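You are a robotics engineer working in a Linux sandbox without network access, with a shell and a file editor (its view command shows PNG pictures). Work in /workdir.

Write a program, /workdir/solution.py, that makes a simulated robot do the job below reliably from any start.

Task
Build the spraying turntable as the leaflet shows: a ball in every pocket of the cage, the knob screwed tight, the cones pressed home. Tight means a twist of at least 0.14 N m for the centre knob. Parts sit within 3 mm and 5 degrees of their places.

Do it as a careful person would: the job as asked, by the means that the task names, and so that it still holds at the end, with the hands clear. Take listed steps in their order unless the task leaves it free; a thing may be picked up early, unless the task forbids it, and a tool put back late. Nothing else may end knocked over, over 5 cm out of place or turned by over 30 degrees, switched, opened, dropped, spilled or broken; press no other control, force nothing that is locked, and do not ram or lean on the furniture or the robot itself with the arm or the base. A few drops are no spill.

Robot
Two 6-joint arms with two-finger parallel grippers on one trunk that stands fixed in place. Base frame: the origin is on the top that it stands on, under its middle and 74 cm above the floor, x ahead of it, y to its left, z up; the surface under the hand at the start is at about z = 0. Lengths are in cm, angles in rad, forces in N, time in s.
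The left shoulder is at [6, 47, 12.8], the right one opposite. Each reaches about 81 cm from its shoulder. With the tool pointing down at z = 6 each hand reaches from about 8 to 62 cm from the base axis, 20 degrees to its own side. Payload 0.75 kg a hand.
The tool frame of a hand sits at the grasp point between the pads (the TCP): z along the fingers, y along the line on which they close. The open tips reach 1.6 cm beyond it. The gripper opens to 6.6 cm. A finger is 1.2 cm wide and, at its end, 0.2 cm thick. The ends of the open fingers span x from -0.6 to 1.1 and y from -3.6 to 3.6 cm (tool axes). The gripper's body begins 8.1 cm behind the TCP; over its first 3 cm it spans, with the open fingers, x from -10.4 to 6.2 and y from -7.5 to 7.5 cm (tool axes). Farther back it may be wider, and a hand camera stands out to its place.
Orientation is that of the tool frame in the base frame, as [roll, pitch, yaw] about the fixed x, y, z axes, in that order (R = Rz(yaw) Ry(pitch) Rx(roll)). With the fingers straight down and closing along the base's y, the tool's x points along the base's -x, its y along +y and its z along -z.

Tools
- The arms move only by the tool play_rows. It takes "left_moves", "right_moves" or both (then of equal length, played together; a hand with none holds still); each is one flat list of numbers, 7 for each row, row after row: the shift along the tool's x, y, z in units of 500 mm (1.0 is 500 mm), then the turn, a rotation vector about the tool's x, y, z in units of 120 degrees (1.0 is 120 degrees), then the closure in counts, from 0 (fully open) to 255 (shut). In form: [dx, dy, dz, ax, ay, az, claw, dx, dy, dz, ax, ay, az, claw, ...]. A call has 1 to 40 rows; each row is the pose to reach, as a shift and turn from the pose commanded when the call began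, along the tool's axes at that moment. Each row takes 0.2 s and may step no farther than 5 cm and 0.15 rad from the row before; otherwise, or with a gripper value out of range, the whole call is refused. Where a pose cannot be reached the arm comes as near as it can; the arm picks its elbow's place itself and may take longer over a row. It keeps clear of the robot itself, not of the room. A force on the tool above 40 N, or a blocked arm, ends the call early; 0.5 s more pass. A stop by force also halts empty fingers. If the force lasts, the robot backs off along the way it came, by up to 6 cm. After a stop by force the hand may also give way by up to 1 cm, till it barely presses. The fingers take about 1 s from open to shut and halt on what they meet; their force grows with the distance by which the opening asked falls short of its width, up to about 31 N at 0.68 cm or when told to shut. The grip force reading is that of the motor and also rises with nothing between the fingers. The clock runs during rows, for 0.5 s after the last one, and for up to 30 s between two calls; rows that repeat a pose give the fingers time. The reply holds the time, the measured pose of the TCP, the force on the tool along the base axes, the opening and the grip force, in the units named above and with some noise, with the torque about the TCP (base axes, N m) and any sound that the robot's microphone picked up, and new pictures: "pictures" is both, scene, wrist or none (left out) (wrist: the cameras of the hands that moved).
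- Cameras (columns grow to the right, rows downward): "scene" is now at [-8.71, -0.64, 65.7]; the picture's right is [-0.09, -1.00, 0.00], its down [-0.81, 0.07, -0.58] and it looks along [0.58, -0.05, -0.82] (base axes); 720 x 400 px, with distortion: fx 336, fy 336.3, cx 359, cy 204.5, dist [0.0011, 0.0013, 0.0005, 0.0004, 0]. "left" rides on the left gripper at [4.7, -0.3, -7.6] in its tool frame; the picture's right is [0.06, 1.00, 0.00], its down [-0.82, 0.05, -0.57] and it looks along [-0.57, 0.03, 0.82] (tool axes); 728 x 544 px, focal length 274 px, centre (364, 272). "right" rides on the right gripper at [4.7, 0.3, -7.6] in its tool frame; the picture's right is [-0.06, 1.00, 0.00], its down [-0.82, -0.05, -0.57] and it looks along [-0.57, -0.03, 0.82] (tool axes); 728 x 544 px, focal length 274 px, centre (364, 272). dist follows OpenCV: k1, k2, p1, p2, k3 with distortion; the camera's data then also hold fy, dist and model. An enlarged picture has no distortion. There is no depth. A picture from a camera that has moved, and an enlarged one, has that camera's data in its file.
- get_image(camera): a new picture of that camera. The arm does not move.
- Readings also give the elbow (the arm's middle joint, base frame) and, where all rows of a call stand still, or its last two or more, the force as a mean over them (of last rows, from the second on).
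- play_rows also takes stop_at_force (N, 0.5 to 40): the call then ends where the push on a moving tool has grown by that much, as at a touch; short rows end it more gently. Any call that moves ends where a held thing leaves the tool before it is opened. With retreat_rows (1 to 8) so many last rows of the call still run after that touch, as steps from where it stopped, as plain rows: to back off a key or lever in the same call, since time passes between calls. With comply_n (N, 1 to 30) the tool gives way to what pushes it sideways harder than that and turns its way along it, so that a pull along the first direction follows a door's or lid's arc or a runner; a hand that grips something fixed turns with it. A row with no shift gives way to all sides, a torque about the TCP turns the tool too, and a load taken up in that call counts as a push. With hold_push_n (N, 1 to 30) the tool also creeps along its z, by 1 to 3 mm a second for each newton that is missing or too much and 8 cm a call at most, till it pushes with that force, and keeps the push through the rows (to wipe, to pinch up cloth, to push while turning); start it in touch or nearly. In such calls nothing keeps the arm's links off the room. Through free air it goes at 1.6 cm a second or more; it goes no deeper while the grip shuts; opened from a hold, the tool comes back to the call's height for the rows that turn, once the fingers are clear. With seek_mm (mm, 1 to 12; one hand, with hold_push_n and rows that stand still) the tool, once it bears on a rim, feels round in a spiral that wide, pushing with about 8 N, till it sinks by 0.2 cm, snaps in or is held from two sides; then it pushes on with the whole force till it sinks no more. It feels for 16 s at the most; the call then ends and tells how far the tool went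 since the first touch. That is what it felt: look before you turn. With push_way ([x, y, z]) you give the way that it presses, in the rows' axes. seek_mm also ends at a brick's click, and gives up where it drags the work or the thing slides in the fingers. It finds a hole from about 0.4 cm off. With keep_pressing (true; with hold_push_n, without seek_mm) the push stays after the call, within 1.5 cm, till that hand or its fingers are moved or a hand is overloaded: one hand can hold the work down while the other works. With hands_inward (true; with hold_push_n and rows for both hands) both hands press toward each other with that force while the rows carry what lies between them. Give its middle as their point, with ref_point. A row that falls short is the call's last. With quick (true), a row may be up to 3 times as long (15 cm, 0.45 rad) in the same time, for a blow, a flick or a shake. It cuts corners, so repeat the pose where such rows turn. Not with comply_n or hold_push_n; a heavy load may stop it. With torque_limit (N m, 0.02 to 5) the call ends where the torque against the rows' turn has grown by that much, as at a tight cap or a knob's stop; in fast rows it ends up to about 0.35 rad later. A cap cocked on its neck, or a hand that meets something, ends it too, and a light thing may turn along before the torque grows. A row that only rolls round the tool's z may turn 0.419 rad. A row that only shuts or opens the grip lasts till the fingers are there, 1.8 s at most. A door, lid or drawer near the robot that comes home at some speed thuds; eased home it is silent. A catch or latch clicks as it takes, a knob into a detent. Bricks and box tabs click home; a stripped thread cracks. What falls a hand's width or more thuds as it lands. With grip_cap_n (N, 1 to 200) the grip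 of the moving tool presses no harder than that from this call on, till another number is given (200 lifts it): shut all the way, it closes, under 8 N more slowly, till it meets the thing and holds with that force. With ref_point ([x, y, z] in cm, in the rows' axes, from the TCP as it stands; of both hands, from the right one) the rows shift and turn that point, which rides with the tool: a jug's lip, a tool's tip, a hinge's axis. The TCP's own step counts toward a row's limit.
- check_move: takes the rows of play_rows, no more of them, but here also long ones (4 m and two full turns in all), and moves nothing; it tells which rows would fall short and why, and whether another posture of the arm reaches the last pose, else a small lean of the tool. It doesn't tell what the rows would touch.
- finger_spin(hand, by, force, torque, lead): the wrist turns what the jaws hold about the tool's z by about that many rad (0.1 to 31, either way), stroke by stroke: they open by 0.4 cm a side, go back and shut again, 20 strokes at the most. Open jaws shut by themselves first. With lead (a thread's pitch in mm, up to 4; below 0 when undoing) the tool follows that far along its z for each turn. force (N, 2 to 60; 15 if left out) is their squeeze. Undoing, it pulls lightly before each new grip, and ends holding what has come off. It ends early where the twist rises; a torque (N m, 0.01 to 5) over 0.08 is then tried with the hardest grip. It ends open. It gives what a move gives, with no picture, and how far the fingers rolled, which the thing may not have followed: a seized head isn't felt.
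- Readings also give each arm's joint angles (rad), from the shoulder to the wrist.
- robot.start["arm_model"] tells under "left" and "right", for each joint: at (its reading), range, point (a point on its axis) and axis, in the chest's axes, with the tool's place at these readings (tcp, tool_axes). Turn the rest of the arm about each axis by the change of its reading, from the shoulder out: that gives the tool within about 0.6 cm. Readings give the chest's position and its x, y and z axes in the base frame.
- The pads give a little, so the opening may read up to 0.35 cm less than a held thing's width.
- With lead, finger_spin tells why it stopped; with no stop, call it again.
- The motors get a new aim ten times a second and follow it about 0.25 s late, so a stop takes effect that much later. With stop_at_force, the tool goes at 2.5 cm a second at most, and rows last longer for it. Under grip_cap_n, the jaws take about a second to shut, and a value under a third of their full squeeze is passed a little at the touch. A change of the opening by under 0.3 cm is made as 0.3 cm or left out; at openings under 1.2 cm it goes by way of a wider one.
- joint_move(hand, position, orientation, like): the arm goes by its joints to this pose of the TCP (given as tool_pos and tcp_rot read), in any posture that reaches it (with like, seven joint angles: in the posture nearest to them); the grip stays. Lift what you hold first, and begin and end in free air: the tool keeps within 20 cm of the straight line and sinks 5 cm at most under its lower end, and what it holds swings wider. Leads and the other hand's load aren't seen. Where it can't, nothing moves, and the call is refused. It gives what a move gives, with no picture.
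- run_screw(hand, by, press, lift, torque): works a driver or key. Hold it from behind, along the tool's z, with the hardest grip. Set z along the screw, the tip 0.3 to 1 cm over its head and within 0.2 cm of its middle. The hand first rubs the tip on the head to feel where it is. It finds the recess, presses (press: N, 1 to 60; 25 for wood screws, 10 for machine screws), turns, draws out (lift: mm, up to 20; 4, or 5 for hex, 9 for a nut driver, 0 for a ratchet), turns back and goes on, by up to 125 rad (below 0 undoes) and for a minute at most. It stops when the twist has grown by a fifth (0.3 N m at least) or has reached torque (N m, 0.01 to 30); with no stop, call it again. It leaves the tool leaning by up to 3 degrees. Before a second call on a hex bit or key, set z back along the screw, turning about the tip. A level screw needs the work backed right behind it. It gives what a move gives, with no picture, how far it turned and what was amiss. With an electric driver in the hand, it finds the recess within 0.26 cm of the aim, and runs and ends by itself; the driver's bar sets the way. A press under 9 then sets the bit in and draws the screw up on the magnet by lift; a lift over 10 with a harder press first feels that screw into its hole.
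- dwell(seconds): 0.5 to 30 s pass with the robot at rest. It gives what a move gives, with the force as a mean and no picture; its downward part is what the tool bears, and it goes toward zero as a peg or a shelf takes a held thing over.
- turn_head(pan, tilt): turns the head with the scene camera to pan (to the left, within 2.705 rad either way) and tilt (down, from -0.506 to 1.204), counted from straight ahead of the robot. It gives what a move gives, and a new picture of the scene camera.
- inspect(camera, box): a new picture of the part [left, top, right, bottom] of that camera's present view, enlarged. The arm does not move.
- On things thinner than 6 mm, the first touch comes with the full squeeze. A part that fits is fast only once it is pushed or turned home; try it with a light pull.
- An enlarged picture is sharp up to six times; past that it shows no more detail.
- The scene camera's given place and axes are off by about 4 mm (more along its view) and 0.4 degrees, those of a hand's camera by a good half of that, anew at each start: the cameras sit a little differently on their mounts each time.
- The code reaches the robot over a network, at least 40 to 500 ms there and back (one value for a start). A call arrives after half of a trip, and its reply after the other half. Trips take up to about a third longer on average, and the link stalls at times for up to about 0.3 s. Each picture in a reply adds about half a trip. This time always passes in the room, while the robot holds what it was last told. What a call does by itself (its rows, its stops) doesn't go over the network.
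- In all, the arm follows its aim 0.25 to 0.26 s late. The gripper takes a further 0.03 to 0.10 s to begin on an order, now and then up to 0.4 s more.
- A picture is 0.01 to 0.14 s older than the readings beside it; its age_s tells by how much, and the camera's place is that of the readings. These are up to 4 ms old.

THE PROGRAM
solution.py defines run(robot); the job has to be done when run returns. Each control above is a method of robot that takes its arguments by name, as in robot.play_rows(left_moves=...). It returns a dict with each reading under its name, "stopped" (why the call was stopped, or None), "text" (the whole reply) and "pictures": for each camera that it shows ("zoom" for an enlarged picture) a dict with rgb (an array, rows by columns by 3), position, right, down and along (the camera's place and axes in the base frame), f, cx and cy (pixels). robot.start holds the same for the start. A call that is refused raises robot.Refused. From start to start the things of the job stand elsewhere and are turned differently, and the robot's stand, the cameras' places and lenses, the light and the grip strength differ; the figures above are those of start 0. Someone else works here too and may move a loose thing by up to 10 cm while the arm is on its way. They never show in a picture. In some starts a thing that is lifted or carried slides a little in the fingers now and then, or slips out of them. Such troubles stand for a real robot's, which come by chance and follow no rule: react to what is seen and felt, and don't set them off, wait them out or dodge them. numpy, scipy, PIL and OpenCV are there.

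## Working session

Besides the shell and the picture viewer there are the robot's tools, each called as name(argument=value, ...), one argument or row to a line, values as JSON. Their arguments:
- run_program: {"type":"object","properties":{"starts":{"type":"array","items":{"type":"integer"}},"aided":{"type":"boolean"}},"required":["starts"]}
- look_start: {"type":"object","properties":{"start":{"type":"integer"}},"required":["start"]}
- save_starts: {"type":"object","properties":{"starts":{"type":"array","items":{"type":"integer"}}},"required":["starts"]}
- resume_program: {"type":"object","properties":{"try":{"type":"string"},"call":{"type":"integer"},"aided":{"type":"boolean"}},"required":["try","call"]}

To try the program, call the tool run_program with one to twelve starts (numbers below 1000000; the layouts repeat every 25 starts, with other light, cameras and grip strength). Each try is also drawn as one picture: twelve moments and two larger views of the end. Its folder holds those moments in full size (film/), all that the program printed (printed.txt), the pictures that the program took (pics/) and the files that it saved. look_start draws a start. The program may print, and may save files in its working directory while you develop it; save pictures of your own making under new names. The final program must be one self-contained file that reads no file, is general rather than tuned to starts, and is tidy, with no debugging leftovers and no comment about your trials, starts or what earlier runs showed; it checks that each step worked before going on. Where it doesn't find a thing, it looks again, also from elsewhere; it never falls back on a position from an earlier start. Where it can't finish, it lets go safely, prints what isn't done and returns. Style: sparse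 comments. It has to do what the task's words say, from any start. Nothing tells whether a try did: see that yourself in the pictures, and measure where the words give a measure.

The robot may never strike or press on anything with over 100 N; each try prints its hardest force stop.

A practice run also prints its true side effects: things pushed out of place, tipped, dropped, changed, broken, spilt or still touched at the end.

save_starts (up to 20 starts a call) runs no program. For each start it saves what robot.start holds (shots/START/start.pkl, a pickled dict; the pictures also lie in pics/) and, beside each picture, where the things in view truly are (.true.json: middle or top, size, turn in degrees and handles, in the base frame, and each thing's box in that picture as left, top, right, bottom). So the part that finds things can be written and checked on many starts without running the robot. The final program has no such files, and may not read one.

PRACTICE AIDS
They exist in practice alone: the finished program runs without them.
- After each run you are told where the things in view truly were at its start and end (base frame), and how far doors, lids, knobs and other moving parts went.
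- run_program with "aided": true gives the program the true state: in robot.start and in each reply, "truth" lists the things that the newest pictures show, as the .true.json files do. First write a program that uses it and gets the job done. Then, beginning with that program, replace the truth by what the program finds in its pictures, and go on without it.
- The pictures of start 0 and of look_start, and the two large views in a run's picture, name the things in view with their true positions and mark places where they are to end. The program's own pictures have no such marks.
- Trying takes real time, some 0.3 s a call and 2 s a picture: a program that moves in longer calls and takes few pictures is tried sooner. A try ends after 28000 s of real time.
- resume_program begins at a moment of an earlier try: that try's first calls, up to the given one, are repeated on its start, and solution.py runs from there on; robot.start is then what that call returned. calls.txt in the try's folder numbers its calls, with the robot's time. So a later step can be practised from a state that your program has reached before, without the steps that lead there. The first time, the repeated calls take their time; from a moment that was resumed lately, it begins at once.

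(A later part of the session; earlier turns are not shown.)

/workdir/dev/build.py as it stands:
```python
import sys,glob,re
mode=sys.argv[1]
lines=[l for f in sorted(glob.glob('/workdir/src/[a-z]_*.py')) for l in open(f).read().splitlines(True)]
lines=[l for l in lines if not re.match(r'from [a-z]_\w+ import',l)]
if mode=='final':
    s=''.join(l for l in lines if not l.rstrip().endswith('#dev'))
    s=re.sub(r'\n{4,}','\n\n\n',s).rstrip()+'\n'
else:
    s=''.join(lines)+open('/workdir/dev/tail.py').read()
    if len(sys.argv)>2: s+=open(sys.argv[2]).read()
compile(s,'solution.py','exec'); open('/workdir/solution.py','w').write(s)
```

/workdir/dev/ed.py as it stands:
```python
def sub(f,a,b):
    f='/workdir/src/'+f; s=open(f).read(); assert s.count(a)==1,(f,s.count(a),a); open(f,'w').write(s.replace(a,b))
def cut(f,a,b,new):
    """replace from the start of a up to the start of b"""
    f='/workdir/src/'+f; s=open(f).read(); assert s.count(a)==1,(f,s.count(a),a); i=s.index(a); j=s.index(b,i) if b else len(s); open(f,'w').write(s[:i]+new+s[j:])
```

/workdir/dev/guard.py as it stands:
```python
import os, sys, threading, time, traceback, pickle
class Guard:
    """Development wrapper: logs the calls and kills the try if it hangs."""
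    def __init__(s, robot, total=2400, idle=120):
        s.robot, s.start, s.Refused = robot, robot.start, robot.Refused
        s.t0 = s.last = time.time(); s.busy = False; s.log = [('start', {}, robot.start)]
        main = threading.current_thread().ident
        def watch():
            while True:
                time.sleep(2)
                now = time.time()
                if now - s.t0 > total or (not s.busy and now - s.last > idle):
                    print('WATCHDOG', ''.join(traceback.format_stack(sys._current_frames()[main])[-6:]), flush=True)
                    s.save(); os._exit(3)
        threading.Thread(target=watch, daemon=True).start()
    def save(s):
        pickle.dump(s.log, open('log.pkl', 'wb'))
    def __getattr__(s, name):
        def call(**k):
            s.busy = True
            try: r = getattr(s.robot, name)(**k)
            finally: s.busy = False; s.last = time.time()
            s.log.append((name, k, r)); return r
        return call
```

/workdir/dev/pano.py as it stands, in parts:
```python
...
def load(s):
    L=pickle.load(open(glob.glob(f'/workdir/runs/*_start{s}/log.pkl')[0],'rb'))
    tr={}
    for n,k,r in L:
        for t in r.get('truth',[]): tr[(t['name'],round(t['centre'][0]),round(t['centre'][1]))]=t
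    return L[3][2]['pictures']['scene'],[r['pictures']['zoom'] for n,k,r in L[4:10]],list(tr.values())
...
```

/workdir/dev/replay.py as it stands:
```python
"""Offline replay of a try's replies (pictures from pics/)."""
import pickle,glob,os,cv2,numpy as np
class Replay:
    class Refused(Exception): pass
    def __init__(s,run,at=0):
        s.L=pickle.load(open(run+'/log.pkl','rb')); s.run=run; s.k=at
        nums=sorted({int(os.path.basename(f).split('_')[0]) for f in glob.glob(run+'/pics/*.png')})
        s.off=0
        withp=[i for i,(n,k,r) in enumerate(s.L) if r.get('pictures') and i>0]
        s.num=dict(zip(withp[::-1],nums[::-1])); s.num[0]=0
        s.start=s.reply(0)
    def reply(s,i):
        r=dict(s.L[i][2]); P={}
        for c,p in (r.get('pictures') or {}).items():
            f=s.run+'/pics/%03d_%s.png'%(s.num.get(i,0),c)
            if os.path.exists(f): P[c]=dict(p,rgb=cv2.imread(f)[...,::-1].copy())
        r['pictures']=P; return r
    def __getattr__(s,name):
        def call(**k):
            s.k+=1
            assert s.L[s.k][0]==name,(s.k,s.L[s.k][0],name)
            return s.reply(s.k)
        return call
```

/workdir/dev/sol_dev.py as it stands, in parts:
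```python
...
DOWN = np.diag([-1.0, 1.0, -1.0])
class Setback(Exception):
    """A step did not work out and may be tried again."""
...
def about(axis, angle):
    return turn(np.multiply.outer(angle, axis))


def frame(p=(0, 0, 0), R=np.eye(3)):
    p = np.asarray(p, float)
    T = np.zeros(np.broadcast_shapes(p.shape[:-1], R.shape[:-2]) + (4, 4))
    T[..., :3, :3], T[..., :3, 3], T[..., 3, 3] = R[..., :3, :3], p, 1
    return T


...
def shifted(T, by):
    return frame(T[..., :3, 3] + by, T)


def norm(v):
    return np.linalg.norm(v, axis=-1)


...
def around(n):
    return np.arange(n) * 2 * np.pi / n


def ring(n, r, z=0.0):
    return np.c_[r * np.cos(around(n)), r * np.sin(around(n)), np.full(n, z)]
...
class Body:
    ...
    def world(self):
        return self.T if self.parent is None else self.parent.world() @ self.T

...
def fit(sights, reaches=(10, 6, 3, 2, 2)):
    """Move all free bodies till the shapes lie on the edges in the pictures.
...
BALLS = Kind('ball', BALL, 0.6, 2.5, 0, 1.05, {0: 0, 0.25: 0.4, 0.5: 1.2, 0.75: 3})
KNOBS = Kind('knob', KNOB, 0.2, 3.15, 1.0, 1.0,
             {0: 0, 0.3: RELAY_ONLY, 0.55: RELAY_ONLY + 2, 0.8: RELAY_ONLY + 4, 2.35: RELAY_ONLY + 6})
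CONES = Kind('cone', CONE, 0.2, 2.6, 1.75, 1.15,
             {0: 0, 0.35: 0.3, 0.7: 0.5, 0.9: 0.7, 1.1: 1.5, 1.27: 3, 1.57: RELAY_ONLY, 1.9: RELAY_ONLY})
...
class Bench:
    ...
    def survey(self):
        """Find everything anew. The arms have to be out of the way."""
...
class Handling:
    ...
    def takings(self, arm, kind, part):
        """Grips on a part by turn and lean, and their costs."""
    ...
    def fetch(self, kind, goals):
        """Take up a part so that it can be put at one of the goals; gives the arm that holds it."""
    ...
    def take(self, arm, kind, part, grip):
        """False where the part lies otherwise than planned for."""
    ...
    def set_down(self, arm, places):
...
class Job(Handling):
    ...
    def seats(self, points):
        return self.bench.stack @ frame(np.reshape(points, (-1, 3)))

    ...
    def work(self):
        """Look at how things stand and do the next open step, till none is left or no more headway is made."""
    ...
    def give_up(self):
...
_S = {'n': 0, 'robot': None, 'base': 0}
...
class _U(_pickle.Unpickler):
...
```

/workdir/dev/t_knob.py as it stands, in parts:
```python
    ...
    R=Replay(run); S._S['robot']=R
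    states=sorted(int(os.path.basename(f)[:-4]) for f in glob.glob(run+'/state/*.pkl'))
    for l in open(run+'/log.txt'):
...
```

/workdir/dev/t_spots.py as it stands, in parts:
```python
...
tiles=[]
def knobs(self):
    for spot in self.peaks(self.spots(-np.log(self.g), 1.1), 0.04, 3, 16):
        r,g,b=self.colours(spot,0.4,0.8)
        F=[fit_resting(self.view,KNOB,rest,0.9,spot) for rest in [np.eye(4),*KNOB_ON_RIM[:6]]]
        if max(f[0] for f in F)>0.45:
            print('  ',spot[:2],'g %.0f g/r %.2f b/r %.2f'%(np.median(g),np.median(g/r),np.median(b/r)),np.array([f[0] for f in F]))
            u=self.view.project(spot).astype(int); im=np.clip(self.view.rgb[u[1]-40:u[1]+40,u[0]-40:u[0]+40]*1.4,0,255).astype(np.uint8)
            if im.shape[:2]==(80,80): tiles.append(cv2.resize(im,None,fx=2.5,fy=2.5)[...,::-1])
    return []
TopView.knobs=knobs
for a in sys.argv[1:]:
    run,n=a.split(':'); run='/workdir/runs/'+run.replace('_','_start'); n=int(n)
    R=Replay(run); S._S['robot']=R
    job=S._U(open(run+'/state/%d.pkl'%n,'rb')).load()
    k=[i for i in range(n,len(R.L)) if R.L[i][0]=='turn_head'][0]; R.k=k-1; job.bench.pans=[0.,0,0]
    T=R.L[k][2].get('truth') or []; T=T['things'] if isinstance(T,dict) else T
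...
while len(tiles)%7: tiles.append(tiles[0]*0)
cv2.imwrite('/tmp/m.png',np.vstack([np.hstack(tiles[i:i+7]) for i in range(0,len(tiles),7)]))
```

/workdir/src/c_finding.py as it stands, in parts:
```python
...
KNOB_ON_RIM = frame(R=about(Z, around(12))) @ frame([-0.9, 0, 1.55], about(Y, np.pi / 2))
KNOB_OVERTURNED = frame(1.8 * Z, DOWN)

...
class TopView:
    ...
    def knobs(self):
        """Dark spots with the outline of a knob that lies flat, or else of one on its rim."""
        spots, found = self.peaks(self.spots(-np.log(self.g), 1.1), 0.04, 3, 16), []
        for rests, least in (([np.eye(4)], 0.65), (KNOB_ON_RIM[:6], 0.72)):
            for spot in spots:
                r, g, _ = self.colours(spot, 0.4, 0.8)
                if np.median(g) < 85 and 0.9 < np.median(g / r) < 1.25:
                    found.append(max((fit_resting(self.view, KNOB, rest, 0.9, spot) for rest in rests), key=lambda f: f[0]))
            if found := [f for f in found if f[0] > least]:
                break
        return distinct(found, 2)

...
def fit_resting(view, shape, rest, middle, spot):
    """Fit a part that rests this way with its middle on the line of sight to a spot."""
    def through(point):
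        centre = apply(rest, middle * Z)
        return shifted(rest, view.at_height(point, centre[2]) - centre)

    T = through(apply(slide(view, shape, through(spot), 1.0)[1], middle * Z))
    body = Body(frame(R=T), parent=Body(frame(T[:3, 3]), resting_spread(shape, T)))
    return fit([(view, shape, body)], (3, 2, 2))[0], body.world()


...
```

run_program(
  starts=[1,7,12],
  aided=true,
)

```text
start 1: the program ran to its end; ended at 511 s after 317 calls; force stops 0; side effects: none; picture: runs/039_start1/film.png
truly, at the start (base frame, cm): ball cage middle [15.9, 12.2, 1.2], turned 82.0 degrees; turntable platter middle [27.9, -47.5, 1.4], turned 64.0 degrees; steel ball middle [49.2, 3.9, 2.5], turned -21.0 degrees; steel ball middle [50.8, 14.1, 2.5], turned -16.0 degrees; steel ball middle [48.7, -12.2, 1.3], turned 82.0 degrees; steel ball middle [59.5, 21.7, 1.3], turned 3.0 degrees; steel ball middle [35.1, 9.2, 1.3], turned -1.0 degrees; steel ball middle [33.5, 21.6, 1.3], turned -166.0 degrees; steel ball middle [31.9, 3.6, 1.3], turned -33.0 degrees; steel ball middle [31.8, 16.9, 1.3], turned 115.0 degrees; centre knob middle [62.4, -37.3, 0.9], turned -119.0 degrees; paint cone middle [44.5, 0.4, 1.3], turned 1.0 degrees; paint cone middle [50.6, -3.2, 1.3], turned 99.0 degrees; paint cone middle [45.4, -21.9, 1.3], turned 71.0 degrees; paint cone middle [49.2, -52.6, 1.1], turned 55.0 degrees; turntable base middle [32.0, -11.0, 3.8], turned -90.0 degrees
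truly, at the end (base frame, cm): ball cage middle [15.9, 12.2, 1.2], turned 82.0 degrees; turntable platter middle [27.9, -47.5, 1.4], turned 64.0 degrees; steel ball middle [49.2, 3.9, 2.5], turned -21.0 degrees; steel ball middle [50.8, 14.1, 2.5], turned -16.0 degrees; steel ball middle [48.7, -12.2, 1.3], turned 82.0 degrees; steel ball middle [59.5, 21.7, 1.3], turned 3.0 degrees; steel ball middle [35.1, 9.2, 1.3], turned -1.0 degrees; steel ball middle [33.5, 21.6, 1.3], turned -166.0 degrees; steel ball middle [31.9, 3.6, 1.3], turned -33.0 degrees; steel ball middle [31.8, 16.9, 1.3], turned 115.0 degrees; centre knob middle [24.3, 2.2, 0.9], turned 123.0 degrees; paint cone middle [44.5, 0.4, 1.3], turned 1.0 degrees; paint cone middle [50.6, -3.2, 1.3], turned 99.0 degrees; paint cone middle [45.4, -21.9, 1.3], turned 71.0 degrees; paint cone middle [49.2, -52.6, 1.1], turned 55.0 degrees; copper knob middle [44.0, 52.3, 2.2], turned 90.0 degrees
survey [([62.0, -37.5, 0.9], [0.0, 0.0, 1.0])] truth [([62.4, -37.3, 0.9], 0)]
survey [([24.2, 2.2, 0.9], [0.0, 0.0, 1.0])] truth [([24.3, 2.3, 0.9], 180)]
survey [([24.0, 2.1, 0.9], [0.0, 0.0, 1.0])] truth [([24.3, 2.3, 0.9], 0)]
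survey [] truth [([16.1, -13.6, 1.5], 89)]
survey [([23.9, 2.1, 0.9], [0.0, 0.0, 1.0])] truth [([24.2, 2.3, 0.9], 0)]
survey [] truth [([16.1, -13.6, 1.5], 89)]
survey [([24.0, 2.0, 0.9], [0.0, 0.0, 1.0])] truth [([24.3, 2.2, 0.9], 0)]

start 7: the program ran to its end; ended at 747 s after 378 calls; force stops 0; side effects: none; picture: runs/039_start7/film.png
truly, at the start (base frame, cm): ball cage middle [17.3, 22.1, 1.2], turned 106.0 degrees; turntable platter middle [30.4, -30.6, 1.4], turned -127.0 degrees; steel ball middle [45.2, 29.9, 2.2], turned 90.0 degrees; steel ball middle [33.0, 40.2, 1.3], turned -51.0 degrees; steel ball middle [35.9, 12.6, 1.3], turned 113.0 degrees; steel ball middle [47.6, 3.0, 1.3], turned -73.0 degrees; steel ball middle [60.5, 34.0, 1.3], turned -121.0 degrees; steel ball middle [37.5, 32.7, 1.3], turned -82.0 degrees; steel ball middle [55.6, 29.0, 1.3], turned -80.0 degrees; steel ball middle [47.6, 9.0, 1.3], turned -155.0 degrees; centre knob middle [48.9, -3.3, 0.9], turned -83.0 degrees; paint cone middle [47.8, -11.2, 1.3], turned -171.0 degrees; paint cone middle [49.7, -22.3, 3.3], turned -94.0 degrees; paint cone middle [53.9, -43.7, 1.3], turned 94.0 degrees; turntable base middle [32.0, -1.0, 3.8], turned -90.0 degrees; ball board middle [47.5, 23.0, 0.6], turned -90.0 degrees
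truly, at the end (base frame, cm): ball cage middle [17.3, 22.1, 1.2], turned 106.0 degrees; turntable platter middle [30.4, -30.6, 1.4], turned -127.0 degrees; steel ball middle [45.2, 29.9, 2.2], turned 90.0 degrees; steel ball middle [33.0, 40.2, 1.3], turned -51.0 degrees; steel ball middle [35.9, 12.6, 1.3], turned 113.0 degrees; steel ball middle [47.6, 3.0, 1.3], turned -73.0 degrees; steel ball middle [60.5, 34.0, 1.3], turned -121.0 degrees; steel ball middle [37.5, 32.7, 1.3], turned -82.0 degrees; steel ball middle [55.6, 29.0, 1.3], turned -80.0 degrees; steel ball middle [47.6, 9.0, 1.3], turned -155.0 degrees; centre knob middle [16.1, 4.2, 0.9], turned 177.0 degrees; paint cone middle [47.8, -11.2, 1.3], turned -171.0 degrees; paint cone middle [49.7, -22.3, 3.3], turned -94.0 degrees; paint cone middle [62.8, -33.5, 1.3], turned 3.0 degrees; paint cone middle [53.9, -43.7, 1.3], turned 94.0 degrees; copper knob middle [44.0, 53.3, 2.2], turned 90.0 degrees
survey [([48.8, -3.5, 0.9], [0.0, 0.0, 1.0])] truth [([48.9, -3.3, 0.9], 0)]
survey [([16.1, 3.9, 0.9], [0.0, 0.0, 1.0])] truth [([16.1, 4.0, 0.9], 180)]
survey [([15.9, 4.0, 0.9], [0.0, 0.0, 1.0])] truth [([16.0, 4.2, 0.9], 0)]
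survey [] truth [([16.0, -17.7, 1.5], 90)]
survey [([15.9, 4.1, 0.9], [0.0, 0.0, 1.0])] truth [([16.0, 4.2, 0.9], 0)]
survey [] truth [([15.9, -17.7, 1.5], 89)]
survey [([16.0, 4.0, 0.9], [0.0, 0.0, 1.0])] truth [([16.1, 4.2, 0.9], 0)]

start 12: the program ran to its end; ended at 360 s after 213 calls; force stops 0; side effects: none; picture: runs/039_start12/film.png
truly, at the start (base frame, cm): ball cage middle [18.4, 21.7, 1.2], turned -11.0 degrees; turntable platter middle [25.0, -37.5, 1.4], turned 103.0 degrees; steel ball middle [40.2, 25.3, 2.2], turned 116.0 degrees; steel ball middle [54.7, 39.1, 1.3], turned 115.0 degrees; steel ball middle [44.5, 8.5, 1.3], turned -115.0 degrees; steel ball middle [27.2, 37.1, 1.3], turned -139.0 degrees; steel ball middle [31.4, 22.5, 1.3], turned 170.0 degrees; steel ball middle [38.8, 16.5, 2.5], turned 112.0 degrees; steel ball middle [54.3, 33.4, 1.3], turned -76.0 degrees; steel ball middle [42.7, 36.3, 1.3], turned 128.0 degrees; centre knob middle [43.2, 1.6, 0.9], turned 39.0 degrees; paint cone middle [42.7, -12.5, 1.3], turned 56.0 degrees; paint cone middle [44.2, -6.1, 1.3], turned -110.0 degrees; paint cone middle [61.5, -29.2, 1.1], turned 10.0 degrees; paint cone middle [32.8, -16.0, 1.1], turned 152.0 degrees; turntable base middle [27.0, -1.0, 3.8], turned -90.0 degrees
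truly, at the end (base frame, cm): ball cage middle [18.4, 21.7, 1.2], turned -11.0 degrees; turntable platter middle [25.0, -37.5, 1.4], turned 103.0 degrees; steel ball middle [40.2, 25.3, 2.2], turned 116.0 degrees; steel ball middle [54.7, 39.1, 1.3], turned 115.0 degrees; steel ball middle [44.5, 8.5, 1.3], turned -115.0 degrees; steel ball middle [27.2, 37.1, 1.3], turned -139.0 degrees; steel ball middle [31.4, 22.5, 1.3], turned 170.0 degrees; steel ball middle [38.8, 16.5, 2.5], turned 112.0 degrees; steel ball middle [54.3, 33.4, 1.3], turned -76.0 degrees; steel ball middle [42.7, 36.3, 1.3], turned 128.0 degrees; centre knob middle [42.2, 1.8, 0.9], turned 59.0 degrees; paint cone middle [42.7, -12.5, 1.3], turned 56.0 degrees; paint cone middle [44.2, -6.1, 1.3], turned -110.0 degrees; paint cone middle [61.5, -29.2, 1.1], turned 10.0 degrees; paint cone middle [32.8, -16.0, 1.1], turned 152.0 degrees; copper knob middle [39.0, 53.3, 2.2], turned 90.0 degrees
survey [([43.0, 1.6, 0.9], [0.0, 0.0, 1.0])] truth [([43.2, 1.6, 0.9], 0)]
survey [([16.0, 7.9, 0.9], [0.0, 0.0, 1.0])] truth [([16.1, 7.6, 0.9], 180)]
survey [([15.9, 8.0, 0.9], [0.0, 0.0, 1.0])] truth [([16.1, 7.8, 0.9], 0)]
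survey [([16.0, -14.0, 1.5], [0.5, 0.9, 0.0])] truth [([16.2, -14.2, 1.5], 89)]
SETBACK a pose is out of reach
survey [([16.0, -14.0, 1.5], [0.5, 0.9, 0.0])] truth [([16.2, -14.2, 1.5], 89)]
survey [([41.8, 2.2, 0.9], [0.0, 0.0, 1.0])] truth [([41.9, 2.1, 0.9], 0)]
survey [([42.1, 1.8, 0.9], [0.0, 0.0, 1.0])] truth [([42.2, 1.8, 0.9], 0)]
```

```bash
cd /workdir && grep -E "hole|knob seen|plan|SETBACK|flipped|search.*array" runs/039_start12/log.txt | cut -c1-190 | sed -e 's/  */ /g' | sed -n 1,60p; grep -A14 SETBACK runs/039_start12/log.txt | cut -c1-700 | head -3; grep -h hole runs/039_start*/log.txt | awk '{printf "%s:%s ",$3,$4}'
```

```text
42 plan knob 7.62 right [43.02 1.61 1.8 ] lean 2.35 [ 15.55 -14.78 1.55]
44 knob seen 0.64 [-0.06 -0.04 -0.13] [ 0. 0. -1.] [ 0. 0. -1.] [0.64 0.23 0.33 0.35 0.21 0.29 0.29 0.25 0.39 0.32 0.28 0.26 0.3 ]
53 plan knob 6.25 left [ 15.55 -14.78 1.55] lean 0.80 [16. 8. 0.]
57 knob seen 0.96 [-0.23 0.51 -0. ] [0.49 0.87 0. ] [0.5 0.87 0. ] [0.96 0.38 0.48 0.39 0.96 0.43 0.51 0.29 0.32]
79 ===== flipped clock 133.10 real 109.97
79 plan knob 0.64 right [16.04 7.89 0. ] lean 0.00 False
81 hole 0.96 0.14088963
81 knob seen 0.67 [-0.01 0.02 1.85] [ 0. 0. -1.] [0. 0. 1.] [0.67 0.67 0.51 0.43 0.34 0.22 0.25 0.46 0.48 0.42 0.43 0.29 0.27 0.45]
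81 plan knob 7.35 right [16.03 7.91 1.85] lean 2.35 [ 15.55 -14.78 1.55]
83 hole -0.54 0.027725913
83 knob seen 0.74 [ 0.06 -0.13 -0.02] [ 0. 0. -1.] [ 0. 0. -1.] [0.74 0.41 0.39 0.36 0.4 0.48 0.3 0.34 0.39 0.51 0.34 0.51 0.44]
92 plan knob 6.25 left [ 15.55 -14.78 1.55] lean 0.80 [16. 8. 0.]
96 hole 0.85 0.9727714
96 knob seen 0.83 [-0.08 0.01 0.03] [0.5 0.87 0. ] [0.5 0.87 0. ] [0.83 0.36 0.51 0.45 0.83 0.43 0.52 0.26 0.39]
104 plan knob 0.22 left [16. 8. 0.] lean 0.00 False
106 hole 0.95 0.93865466
106 knob seen 1.00 [-0.05 -0.08 0.01] [0. 0. 1.] [0. 0. 1.] [1. 1. 0.39 0.26 0.26 0.29 0.31 0.33 0.37 0.35 0.38 0.29 0.34 0.42]
128 plan knob 7.99 right [15.93 8.02 1.8 ] lean 2.35 [ 15.55 -14.78 1.55]
130 knob seen 0.74 [ 0.19 -0.12 -0.17] [ 0. 0. -1.] [ 0. 0. -1.] [0.74 0.32 0.43 0.39 0.27 0.35 0.28 0.38 0.29 0.35 0.3 0.38 0.45]
149 ===== flipped clock 256.30 real 231.18
149 plan knob 6.53 left [ 15.57 -14.77 1.55] lean 0.80 [16. 8. 0.]
151 hole 0.85 0.37671852
151 knob seen 0.96 [0.98 1.76 0. ] [-0.5 -0.87 -0. ] [0.5 0.87 0. ] [0.96 0.39 0.45 0.67 0.96 0.62 0.56 0.32 0.25]
151 plan knob 4.05 right [ 16.54 -13.01 1.55] lean 0.55 [42. 2. 0.]
155 hole 0.93 0.9795136
155 knob seen 0.66 [-0.22 -0.3 -0.1 ] [-0.49 -0.87 0. ] [-0.5 -0.87 -0. ] [0.34 0.29 0.32 0.42 0.45 0.66 0.46 0.34 0.36]
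155 SETBACK Traceback (most recent call last): File "solution.py", line 1877, in _trial arm=job.fetch(KNOBS,goals); job.set_down(arm,job.aside(arm)); survey() File "solution.py", line 1455, 
166 plan knob 9.07 right [ 16.46 -13.21 1.55] lean 0.80 [42. 2. 0.]
168 knob seen 0.70 [-0.06 -0.02 -0.01] [-0.5 -0.87 -0. ] [-0.5 -0.87 -0. ] [0.7 0.51 0.44 0.41 0.44 0.7 0.37 0.25 0.55]
191 ===== flipped clock 328.10 real 302.59
191 plan knob 0.61 left [41.8 2.15 0. ] lean 0.00 False
193 hole 0.96 0.9968689
193 knob seen 0.98 [-0. 0.04 0.03] [0. 0. 1.] [0. 0. 1.] [0.98 0.98 0.43 0.34 0.38 0.35 0.42 0.57 0.38 0.42 0.37 0.41 0.26 0.33]
155 SETBACK Traceback (most recent call last): File "solution.py", line 1877, in _trial arm=job.fetch(KNOBS,goals); job.set_down(arm,job.aside(arm)); survey() File "solution.py", line 1455, in fetch if self.take(arm, kind, part, grip): ~~~~~~~~~^^^^^^^^^^^^^^^^^^^^^^^ File "solution.py", line 1478, in take arm.go(shifted(tool, 1.2 * Z)) ~~~~~~^^^^^^^^^^^^^^^^^^^^^^^^ File "solution.py", line 814, in go self.follow(self.straight(self.pose(), goal), pace) ~~~~~~~~~~~~~^^^^^^^^^^^^^^^^^^^ File "solution.py", line 810, in straight raise Setback('a pose is out of reach') <run_path>.Setback: a pose is out of reach
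156 route right [ 36. -45. 34.] 262.85 [ 0.07 -0.14 1.35 -0.01 1.89 0.04]
157 arrive right [ -0.79 -1.23 -11.33 3.34 4.72 -1.48] [-1. 1. -1. 1. 1. -1.] [ 0. 21.24 12.02 35.88 17.84 -0. ] None [ 0. -0.61 -0.58 -0.01 -0.01 0. ]
0.95:0.0738253 -0.52:0.1330907 0.40:0.97305864 0.95:0.9991018 0.40:0.81389636 0.95:0.07611718 -0.53:0.052719407 0.39:0.9836804 0.95:0.9841942 0.40:0.8191455 0.94:0.10079444 -0.53:0.040813368 0.40:0.98993623 0.95:0.9950481 0.96:0.14088963 -0.54:0.027725913 0.85:0.9727714 0.95:0.93865466 0.85:0.37671852 0.93:0.9795136 0.96:0.9968689 0.95:0.06578868 -0.51:0.037964575 0.95:1.017413 0.95:0.972028 0.40:0.85546863 0.95:0.06322069 -0.48:0.09742678 0.95:1.0064497 0.95:0.97957516 0.40:0.85773945 0.95:0.07037934 -0.48:0.099453166 0.95:0.98032373 0.95:0.96668476 
```

```bash
cd /workdir && python3 dev/build.py dev && cp solution.py dev/sol_dev.py && cat > dev/t_spots2.py <<'E'
exec(open('/workdir/dev/t_spots.py').read().split("for a in sys.argv")[0].replace("if max(f[0] for f in F)>0.45:","if norm(spot[:2]-C[:2])<3:"))
for run in sys.argv[1:]:
    run='/workdir/runs/'+run.replace('_','_start')
    R=Replay(run); S._S['robot']=R
    for n in sorted(int(os.path.basename(f)[:-4]) for f in glob.glob(run+'/state/*.pkl')):
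        job=S._U(open(run+'/state/%d.pkl'%n,'rb')).load()
        k=[i for i in range(n) if R.L[i][0]=='turn_head'][-1]; R.k=k-1
        T=R.L[k][2].get('truth') or []; T=T['things'] if isinstance(T,dict) else T
        t=[t for t in T if t['name']=='centre knob'][0]; C=np.array(t['centre'])
        print(n,t['centre'],t['tilt']); job.bench.survey()
while len(tiles)%7: tiles.append(tiles[0]*0)
cv2.imwrite('/tmp/m.png',np.vstack([np.hstack(tiles[i:i+7]) for i in range(0,len(tiles),7)]))
E
python3 dev/t_spots2.py 039_1 039_7 039_12
```

```text
78 [24.3, 2.3, 0.9] 180
   [24.    2.12] g 69 g/r 1.04 b/r 1.02 [0.84 0.56 0.37 0.37 0.36 0.45 0.45]
145 [16.1, -13.6, 1.5] 89
   [ 15.5  -14.25] g 63 g/r 1.04 b/r 1.02 [0.51 0.46 0.45 0.43 0.63 0.45 0.58]
243 [16.1, -13.6, 1.5] 89
   [ 15.62 -14.38] g 61 g/r 1.04 b/r 1.02 [0.43 0.3  0.35 0.3  0.63 0.43 0.26]
80 [16.1, 4.0, 0.9] 180
   [16.12  3.75] g 71 g/r 1.02 b/r 1.01 [0.78 0.48 0.5  0.44 0.29 0.5  0.43]
150 [16.0, -17.7, 1.5] 90
   [ 15.62 -18.25] g 61 g/r 1.02 b/r 1.00 [0.36 0.37 0.46 0.43 0.71 0.31 0.54]
275 [15.9, -17.7, 1.5] 89
   [ 15.38 -18.25] g 60 g/r 1.03 b/r 1.00 [0.36 0.45 0.33 0.43 0.67 0.37 0.42]
79 [16.1, 7.6, 0.9] 180
   [15.88  7.88] g 76 g/r 1.02 b/r 1.01 [0.81 0.46 0.44 0.49 0.34 0.4  0.38]
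149 [16.2, -14.2, 1.5] 89
   [ 15.88 -14.88] g 54 g/r 1.04 b/r 0.94 [0.51 0.58 0.5  0.74 0.44 0.48 0.4 ]
191 [41.9, 2.1, 0.9] 0
   [40.5  1.5] g 44 g/r 1.09 b/r 0.98 [0.93 0.89 0.57 0.6  0.36 0.52 0.65]
```

```bash
cd /workdir && python3 - <<'E'
import sys; sys.path.insert(0,'/workdir/dev')
from ed import *
sub('c_finding.py','KNOB_OVERTURNED = frame(1.8 * Z, DOWN)','KNOB_OVERTURNED = frame(1.8 * Z, about(X, np.pi))')
sub('c_finding.py','(KNOB_ON_RIM[:6], 0.72)','(KNOB_ON_RIM[:6], 0.62)')
sub('c_finding.py','return fit([(view, shape, body)], (3, 2, 2))[0], body.world()','return fit([(view, shape, body)], (4, 3, 2, 2))[0], body.world()')
E
cat > dev/x3.py <<'E'
def _trial(robot):
    job=Job(robot); b=job.bench; done=set()
    def spoil(name,kind,places,real):
        def step():
            if name in done: return real()
            done.add(name); goals=places()
            arm=job.fetch(kind,goals); job.set_down(arm,goals); print('laid',name); raise Setback('spoiled')
        return step
    mid=about(Z,np.pi/4)
    job.fit_balls=spoil('ball',BALLS,lambda:job.seats(ring(8,3.9,2.15)),job.fit_balls)
    job.fit_knob=spoil('knob',KNOBS,lambda:job.seats(ring(4,5.5,0.9)@mid.T),job.fit_knob)
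    real_cones=job.fit_cones
    def cones():
        if 'cone' in done: return real_cones()
        done.add('cone')
        lying=[T for T in b.loose[CONES] if T[2,2]<0.7]; b.loose[CONES]=lying
        goals=b.stack@frame(R=about(Z,around(4)+np.pi/4))@frame([8.6,0,2.2],about(Y,-np.pi/2))
        part=min(lying,key=lambda T:norm(T[:3,3]-b.stack[:3,3]))
        plans=[]
        for arm in job.arms:
            grips,cost=job.takings(arm,CONES,part); cost=cost+100*(abs(abs(CONES.leans)-1.57)>0.1); k=np.unravel_index(cost.argmin(),cost.shape); plans.append((cost[k],arm,grips[k]))
        _,arm,grip=min(plans,key=lambda p:p[0])
        if job.take(arm,CONES,part,grip): job.set_down(arm,goals); print('laid cone')
        raise Setback('spoiled')
    job.fit_cones=cones
    real_aim=job.aim
    def aim(arm,kind,seat):
        T=real_aim(arm,kind,seat)
        if kind is KNOBS and 'aim' not in done: done.add('aim'); return shifted(T,[0.55,0.2,0])
        return T
    job.aim=aim
    print(job.work() or job.give_up())
E
python3 dev/build.py dev dev/x3.py
```

```text
(no output)
```

run_program(
  starts=[4,19,12,7],
  aided=true,
)

```text
start 4: the program ran to its end; ended at 4 s after 2 calls; force stops 0; side effects: none; picture: runs/040_start4/film.png
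truly, at the start (base frame, cm): ball cage middle [18.0, 12.3, 1.2], turned -175.0 degrees; turntable platter middle [27.1, -49.4, 1.4], turned -11.0 degrees; steel ball middle [48.4, 20.4, 1.3], turned -73.0 degrees; steel ball middle [33.0, 8.8, 1.3], turned 2.0 degrees; steel ball middle [44.2, 26.6, 1.3], turned -4.0 degrees; steel ball middle [22.7, 0.4, 1.3], turned -91.0 degrees; steel ball middle [44.9, -12.6, 1.3], turned 173.0 degrees; steel ball middle [39.3, 5.4, 2.2], turned 28.0 degrees; steel ball middle [30.3, 24.7, 1.3], turned 90.0 degrees; steel ball middle [50.1, 12.9, 1.3], turned 87.0 degrees; centre knob middle [40.4, -6.8, 0.9], turned 66.0 degrees; paint cone middle [44.0, -26.9, 1.3], turned -177.0 degrees; paint cone middle [41.3, -19.3, 1.3], turned 87.0 degrees; paint cone middle [51.6, -41.4, 1.3], turned -24.0 degrees; paint cone middle [19.9, -29.8, 1.1], turned 32.0 degrees; ball board middle [41.5, 7.8, 0.6], turned -88.0 degrees
truly, at the end (base frame, cm): ball cage middle [18.0, 12.3, 1.2], turned -175.0 degrees; turntable platter middle [27.1, -49.4, 1.4], turned -11.0 degrees; steel ball middle [48.4, 20.4, 1.3], turned -73.0 degrees; steel ball middle [33.0, 8.8, 1.3], turned 2.0 degrees; steel ball middle [44.2, 26.6, 1.3], turned -4.0 degrees; steel ball middle [22.7, 0.4, 1.3], turned -91.0 degrees; steel ball middle [44.9, -12.6, 1.3], turned 173.0 degrees; steel ball middle [39.3, 5.4, 2.2], turned 28.0 degrees; steel ball middle [30.3, 24.7, 1.3], turned 90.0 degrees; steel ball middle [50.1, 12.9, 1.3], turned 87.0 degrees; centre knob middle [40.4, -6.8, 0.9], turned 66.0 degrees; paint cone middle [44.0, -26.9, 1.3], turned -177.0 degrees; paint cone middle [41.3, -19.3, 1.3], turned 87.0 degrees; paint cone middle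 [51.6, -41.4, 1.3], turned -24.0 degrees; paint cone middle [19.9, -29.8, 1.1], turned 32.0 degrees; copper knob middle [39.0, 51.8, 2.2], turned 90.0 degrees
Setback: Can't get local object '_trial.<locals>.spoil.<locals>.step'
Setback: Can't get local object '_trial.<locals>.spoil.<locals>.step'
Setback: Can't get local object '_trial.<locals>.spoil.<locals>.step'
Setback: Can't get local object '_trial.<locals>.spoil.<locals>.step'
Setback: Can't get local object '_trial.<locals>.spoil.<locals>.step'
Setback: Can't get local object '_trial.<locals>.spoil.<locals>.step'
Setback: Can't get local object '_trial.<locals>.spoil.<locals>.step'
Not done: the cage on the base, a ball in every pocket, the platter on the balls, the knob screwed tight, the cones pressed home
None

start 19: the program ran to its end; ended at 4 s after 2 calls; force stops 0; side effects: none; picture: runs/040_start19/film.png
truly, at the start (base frame, cm): ball cage middle [22.7, 22.2, 1.2], turned -167.0 degrees; turntable platter middle [20.1, -28.1, 1.4], turned 169.0 degrees; steel ball middle [62.1, 28.3, 1.3], turned 36.0 degrees; steel ball middle [41.4, 23.6, 2.5], turned -39.0 degrees; steel ball middle [52.9, 37.5, 1.3], turned -30.0 degrees; steel ball middle [38.2, 43.6, 1.3], turned -126.0 degrees; steel ball middle [47.4, 37.3, 1.3], turned -67.0 degrees; steel ball middle [46.2, 20.9, 2.2], turned 99.0 degrees; steel ball middle [40.3, -17.1, 1.3], turned 45.0 degrees; steel ball middle [48.1, -7.8, 1.3], turned 33.0 degrees; centre knob middle [47.3, 5.8, 0.9], turned 144.0 degrees; paint cone middle [64.6, -35.2, 1.3], turned -133.0 degrees; paint cone middle [39.7, -29.9, 1.3], turned -91.0 degrees; paint cone middle [43.5, -41.2, 1.3], turned 137.0 degrees; paint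 cone middle [54.6, -31.1, 1.1], turned -179.0 degrees; turntable base middle [32.0, -1.0, 3.8], turned -90.0 degrees
truly, at the end (base frame, cm): ball cage middle [22.7, 22.2, 1.2], turned -167.0 degrees; turntable platter middle [20.1, -28.1, 1.4], turned 169.0 degrees; steel ball middle [62.1, 28.3, 1.3], turned 36.0 degrees; steel ball middle [41.4, 23.6, 2.5], turned -39.0 degrees; steel ball middle [52.9, 37.5, 1.3], turned -30.0 degrees; steel ball middle [38.2, 43.6, 1.3], turned -126.0 degrees; steel ball middle [47.4, 37.3, 1.3], turned -67.0 degrees; steel ball middle [46.2, 20.9, 2.2], turned 99.0 degrees; steel ball middle [40.3, -17.1, 1.3], turned 45.0 degrees; steel ball middle [48.1, -7.8, 1.3], turned 33.0 degrees; centre knob middle [47.3, 5.8, 0.9], turned 144.0 degrees; paint cone middle [64.6, -35.2, 1.3], turned -133.0 degrees; paint cone middle [39.7, -29.9, 1.3], turned -91.0 degrees; paint cone middle [43.5, -41.2, 1.3], turned 137.0 degrees; paint cone middle [54.6, -31.1, 1.1], turned -179.0 degrees; copper knob middle [44.0, 53.3, 2.2], turned 90.0 degrees
Setback: Can't get local object '_trial.<locals>.spoil.<locals>.step'
Setback: Can't get local object '_trial.<locals>.spoil.<locals>.step'
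Setback: Can't get local object '_trial.<locals>.spoil.<locals>.step'
Setback: Can't get local object '_trial.<locals>.spoil.<locals>.step'
Setback: Can't get local object '_trial.<locals>.spoil.<locals>.step'
Setback: Can't get local object '_trial.<locals>.spoil.<locals>.step'
Setback: Can't get local object '_trial.<locals>.spoil.<locals>.step'
Not done: the cage on the base, a ball in every pocket, the platter on the balls, the knob screwed tight, the cones pressed home
None

start 12: the program ran to its end; ended at 3 s after 2 calls; force stops 0; side effects: none; picture: runs/040_start12/film.png
truly, at the start (base frame, cm): ball cage middle [18.4, 21.7, 1.2], turned -11.0 degrees; turntable platter middle [25.0, -37.5, 1.4], turned 103.0 degrees; steel ball middle [40.2, 25.3, 2.2], turned 116.0 degrees; steel ball middle [54.7, 39.1, 1.3], turned 115.0 degrees; steel ball middle [44.5, 8.5, 1.3], turned -115.0 degrees; steel ball middle [27.2, 37.1, 1.3], turned -139.0 degrees; steel ball middle [31.4, 22.5, 1.3], turned 170.0 degrees; steel ball middle [38.8, 16.5, 2.5], turned 112.0 degrees; steel ball middle [54.3, 33.4, 1.3], turned -76.0 degrees; steel ball middle [42.7, 36.3, 1.3], turned 128.0 degrees; centre knob middle [43.2, 1.6, 0.9], turned 39.0 degrees; paint cone middle [42.7, -12.5, 1.3], turned 56.0 degrees; paint cone middle [44.2, -6.1, 1.3], turned -110.0 degrees; paint cone middle [61.5, -29.2, 1.1], turned 10.0 degrees; paint cone middle [32.8, -16.0, 1.1], turned 152.0 degrees; turntable base middle [27.0, -1.0, 3.8], turned -90.0 degrees
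truly, at the end (base frame, cm): ball cage middle [18.4, 21.7, 1.2], turned -11.0 degrees; turntable platter middle [25.0, -37.5, 1.4], turned 103.0 degrees; steel ball middle [40.2, 25.3, 2.2], turned 116.0 degrees; steel ball middle [54.7, 39.1, 1.3], turned 115.0 degrees; steel ball middle [44.5, 8.5, 1.3], turned -115.0 degrees; steel ball middle [27.2, 37.1, 1.3], turned -139.0 degrees; steel ball middle [31.4, 22.5, 1.3], turned 170.0 degrees; steel ball middle [38.8, 16.5, 2.5], turned 112.0 degrees; steel ball middle [54.3, 33.4, 1.3], turned -76.0 degrees; steel ball middle [42.7, 36.3, 1.3], turned 128.0 degrees; centre knob middle [43.2, 1.6, 0.9], turned 39.0 degrees; paint cone middle [42.7, -12.5, 1.3], turned 56.0 degrees; paint cone middle [44.2, -6.1, 1.3], turned -110.0 degrees; paint cone middle [61.5, -29.2, 1.1], turned 10.0 degrees; paint cone middle [32.8, -16.0, 1.1], turned 152.0 degrees; copper knob middle [39.0, 53.3, 2.2], turned 90.0 degrees
Setback: Can't get local object '_trial.<locals>.spoil.<locals>.step'
Setback: Can't get local object '_trial.<locals>.spoil.<locals>.step'
Setback: Can't get local object '_trial.<locals>.spoil.<locals>.step'
Setback: Can't get local object '_trial.<locals>.spoil.<locals>.step'
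Setback: Can't get local object '_trial.<locals>.spoil.<locals>.step'
Setback: Can't get local object '_trial.<locals>.spoil.<locals>.step'
Setback: Can't get local object '_trial.<locals>.spoil.<locals>.step'
Not done: the cage on the base, a ball in every pocket, the platter on the balls, the knob screwed tight, the cones pressed home
None

start 7: the program ran to its end; ended at 4 s after 2 calls; force stops 0; side effects: none; picture: runs/040_start7/film.png
truly, at the start (base frame, cm): ball cage middle [17.3, 22.1, 1.2], turned 106.0 degrees; turntable platter middle [30.4, -30.6, 1.4], turned -127.0 degrees; steel ball middle [45.2, 29.9, 2.2], turned 90.0 degrees; steel ball middle [33.0, 40.2, 1.3], turned -51.0 degrees; steel ball middle [35.9, 12.6, 1.3], turned 113.0 degrees; steel ball middle [47.6, 3.0, 1.3], turned -73.0 degrees; steel ball middle [60.5, 34.0, 1.3], turned -121.0 degrees; steel ball middle [37.5, 32.7, 1.3], turned -82.0 degrees; steel ball middle [55.6, 29.0, 1.3], turned -80.0 degrees; steel ball middle [47.6, 9.0, 1.3], turned -155.0 degrees; centre knob middle [48.9, -3.3, 0.9], turned -83.0 degrees; paint cone middle [47.8, -11.2, 1.3], turned -171.0 degrees; paint cone middle [49.7, -22.3, 3.3], turned -94.0 degrees; paint cone middle [53.9, -43.7, 1.3], turned 94.0 degrees; turntable base middle [32.0, -1.0, 3.8], turned -90.0 degrees; ball board middle [47.5, 23.0, 0.6], turned -90.0 degrees
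truly, at the end (base frame, cm): ball cage middle [17.3, 22.1, 1.2], turned 106.0 degrees; turntable platter middle [30.4, -30.6, 1.4], turned -127.0 degrees; steel ball middle [45.2, 29.9, 2.2], turned 90.0 degrees; steel ball middle [33.0, 40.2, 1.3], turned -51.0 degrees; steel ball middle [35.9, 12.6, 1.3], turned 113.0 degrees; steel ball middle [47.6, 3.0, 1.3], turned -73.0 degrees; steel ball middle [60.5, 34.0, 1.3], turned -121.0 degrees; steel ball middle [37.5, 32.7, 1.3], turned -82.0 degrees; steel ball middle [55.6, 29.0, 1.3], turned -80.0 degrees; steel ball middle [47.6, 9.0, 1.3], turned -155.0 degrees; centre knob middle [48.9, -3.3, 0.9], turned -83.0 degrees; paint cone middle [47.8, -11.2, 1.3], turned -171.0 degrees; paint cone middle [49.7, -22.3, 3.3], turned -94.0 degrees; paint cone middle [62.8, -33.5, 1.3], turned 3.0 degrees; paint cone middle [53.9, -43.7, 1.3], turned 94.0 degrees; copper knob middle [44.0, 53.3, 2.2], turned 90.0 degrees
Setback: Can't get local object '_trial.<locals>.spoil.<locals>.step'
Setback: Can't get local object '_trial.<locals>.spoil.<locals>.step'
Setback: Can't get local object '_trial.<locals>.spoil.<locals>.step'
Setback: Can't get local object '_trial.<locals>.spoil.<locals>.step'
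Setback: Can't get local object '_trial.<locals>.spoil.<locals>.step'
Setback: Can't get local object '_trial.<locals>.spoil.<locals>.step'
Setback: Can't get local object '_trial.<locals>.spoil.<locals>.step'
Not done: the cage on the base, a ball in every pocket, the platter on the balls, the knob screwed tight, the cones pressed home
None
```

```bash
cd /workdir; ls; wc -l src/*; cat dev/x3.py; cat dev/build.py
```

```text
dev
m1.png
pics
runs
shots
solution.py
src
src_bak1
src_bak2
src_bak3
src_bak4
start0
   79 src/a_geometry.py
  285 src/b_vision.py
  252 src/c_finding.py
  323 src/d_arm.py
  271 src/e_bench.py
  602 src/f_job.py
 1812 total
def _trial(robot):
    job=Job(robot); b=job.bench; done=set()
    def spoil(name,kind,places,real):
        def step():
            if name in done: return real()
            done.add(name); goals=places()
            arm=job.fetch(kind,goals); job.set_down(arm,goals); print('laid',name); raise Setback('spoiled')
        return step
    mid=about(Z,np.pi/4)
    job.fit_balls=spoil('ball',BALLS,lambda:job.seats(ring(8,3.9,2.15)),job.fit_balls)
    job.fit_knob=spoil('knob',KNOBS,lambda:job.seats(ring(4,5.5,0.9)@mid.T),job.fit_knob)
    real_cones=job.fit_cones
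    def cones():
        if 'cone' in done: return real_cones()
        done.add('cone')
        lying=[T for T in b.loose[CONES] if T[2,2]<0.7]; b.loose[CONES]=lying
        goals=b.stack@frame(R=about(Z,around(4)+np.pi/4))@frame([8.6,0,2.2],about(Y,-np.pi/2))
        part=min(lying,key=lambda T:norm(T[:3,3]-b.stack[:3,3]))
        plans=[]
        for arm in job.arms:
            grips,cost=job.takings(arm,CONES,part); cost=cost+100*(abs(abs(CONES.leans)-1.57)>0.1); k=np.unravel_index(cost.argmin(),cost.shape); plans.append((cost[k],arm,grips[k]))
        _,arm,grip=min(plans,key=lambda p:p[0])
        if job.take(arm,CONES,part,grip): job.set_down(arm,goals); print('laid cone')
        raise Setback('spoiled')
    job.fit_cones=cones
    real_aim=job.aim
    def aim(arm,kind,seat):
        T=real_aim(arm,kind,seat)
        if kind is KNOBS and 'aim' not in done: done.add('aim'); return shifted(T,[0.55,0.2,0])
        return T
    job.aim=aim
    print(job.work() or job.give_up())
import sys,glob,re
mode=sys.argv[1]
lines=[l for f in sorted(glob.glob('/workdir/src/[a-z]_*.py')) for l in open(f).read().splitlines(True)]
lines=[l for l in lines if not re.match(r'from [a-z]_\w+ import',l)]
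if mode=='final':
    s=''.join(l for l in lines if not l.rstrip().endswith('#dev'))
    s=re.sub(r'\n{4,}','\n\n\n',s).rstrip()+'\n'
else:
    s=''.join(lines)+open('/workdir/dev/tail.py').read()
    if len(sys.argv)>2: s+=open(sys.argv[2]).read()
compile(s,'solution.py','exec'); open('/workdir/solution.py','w').write(s)
```

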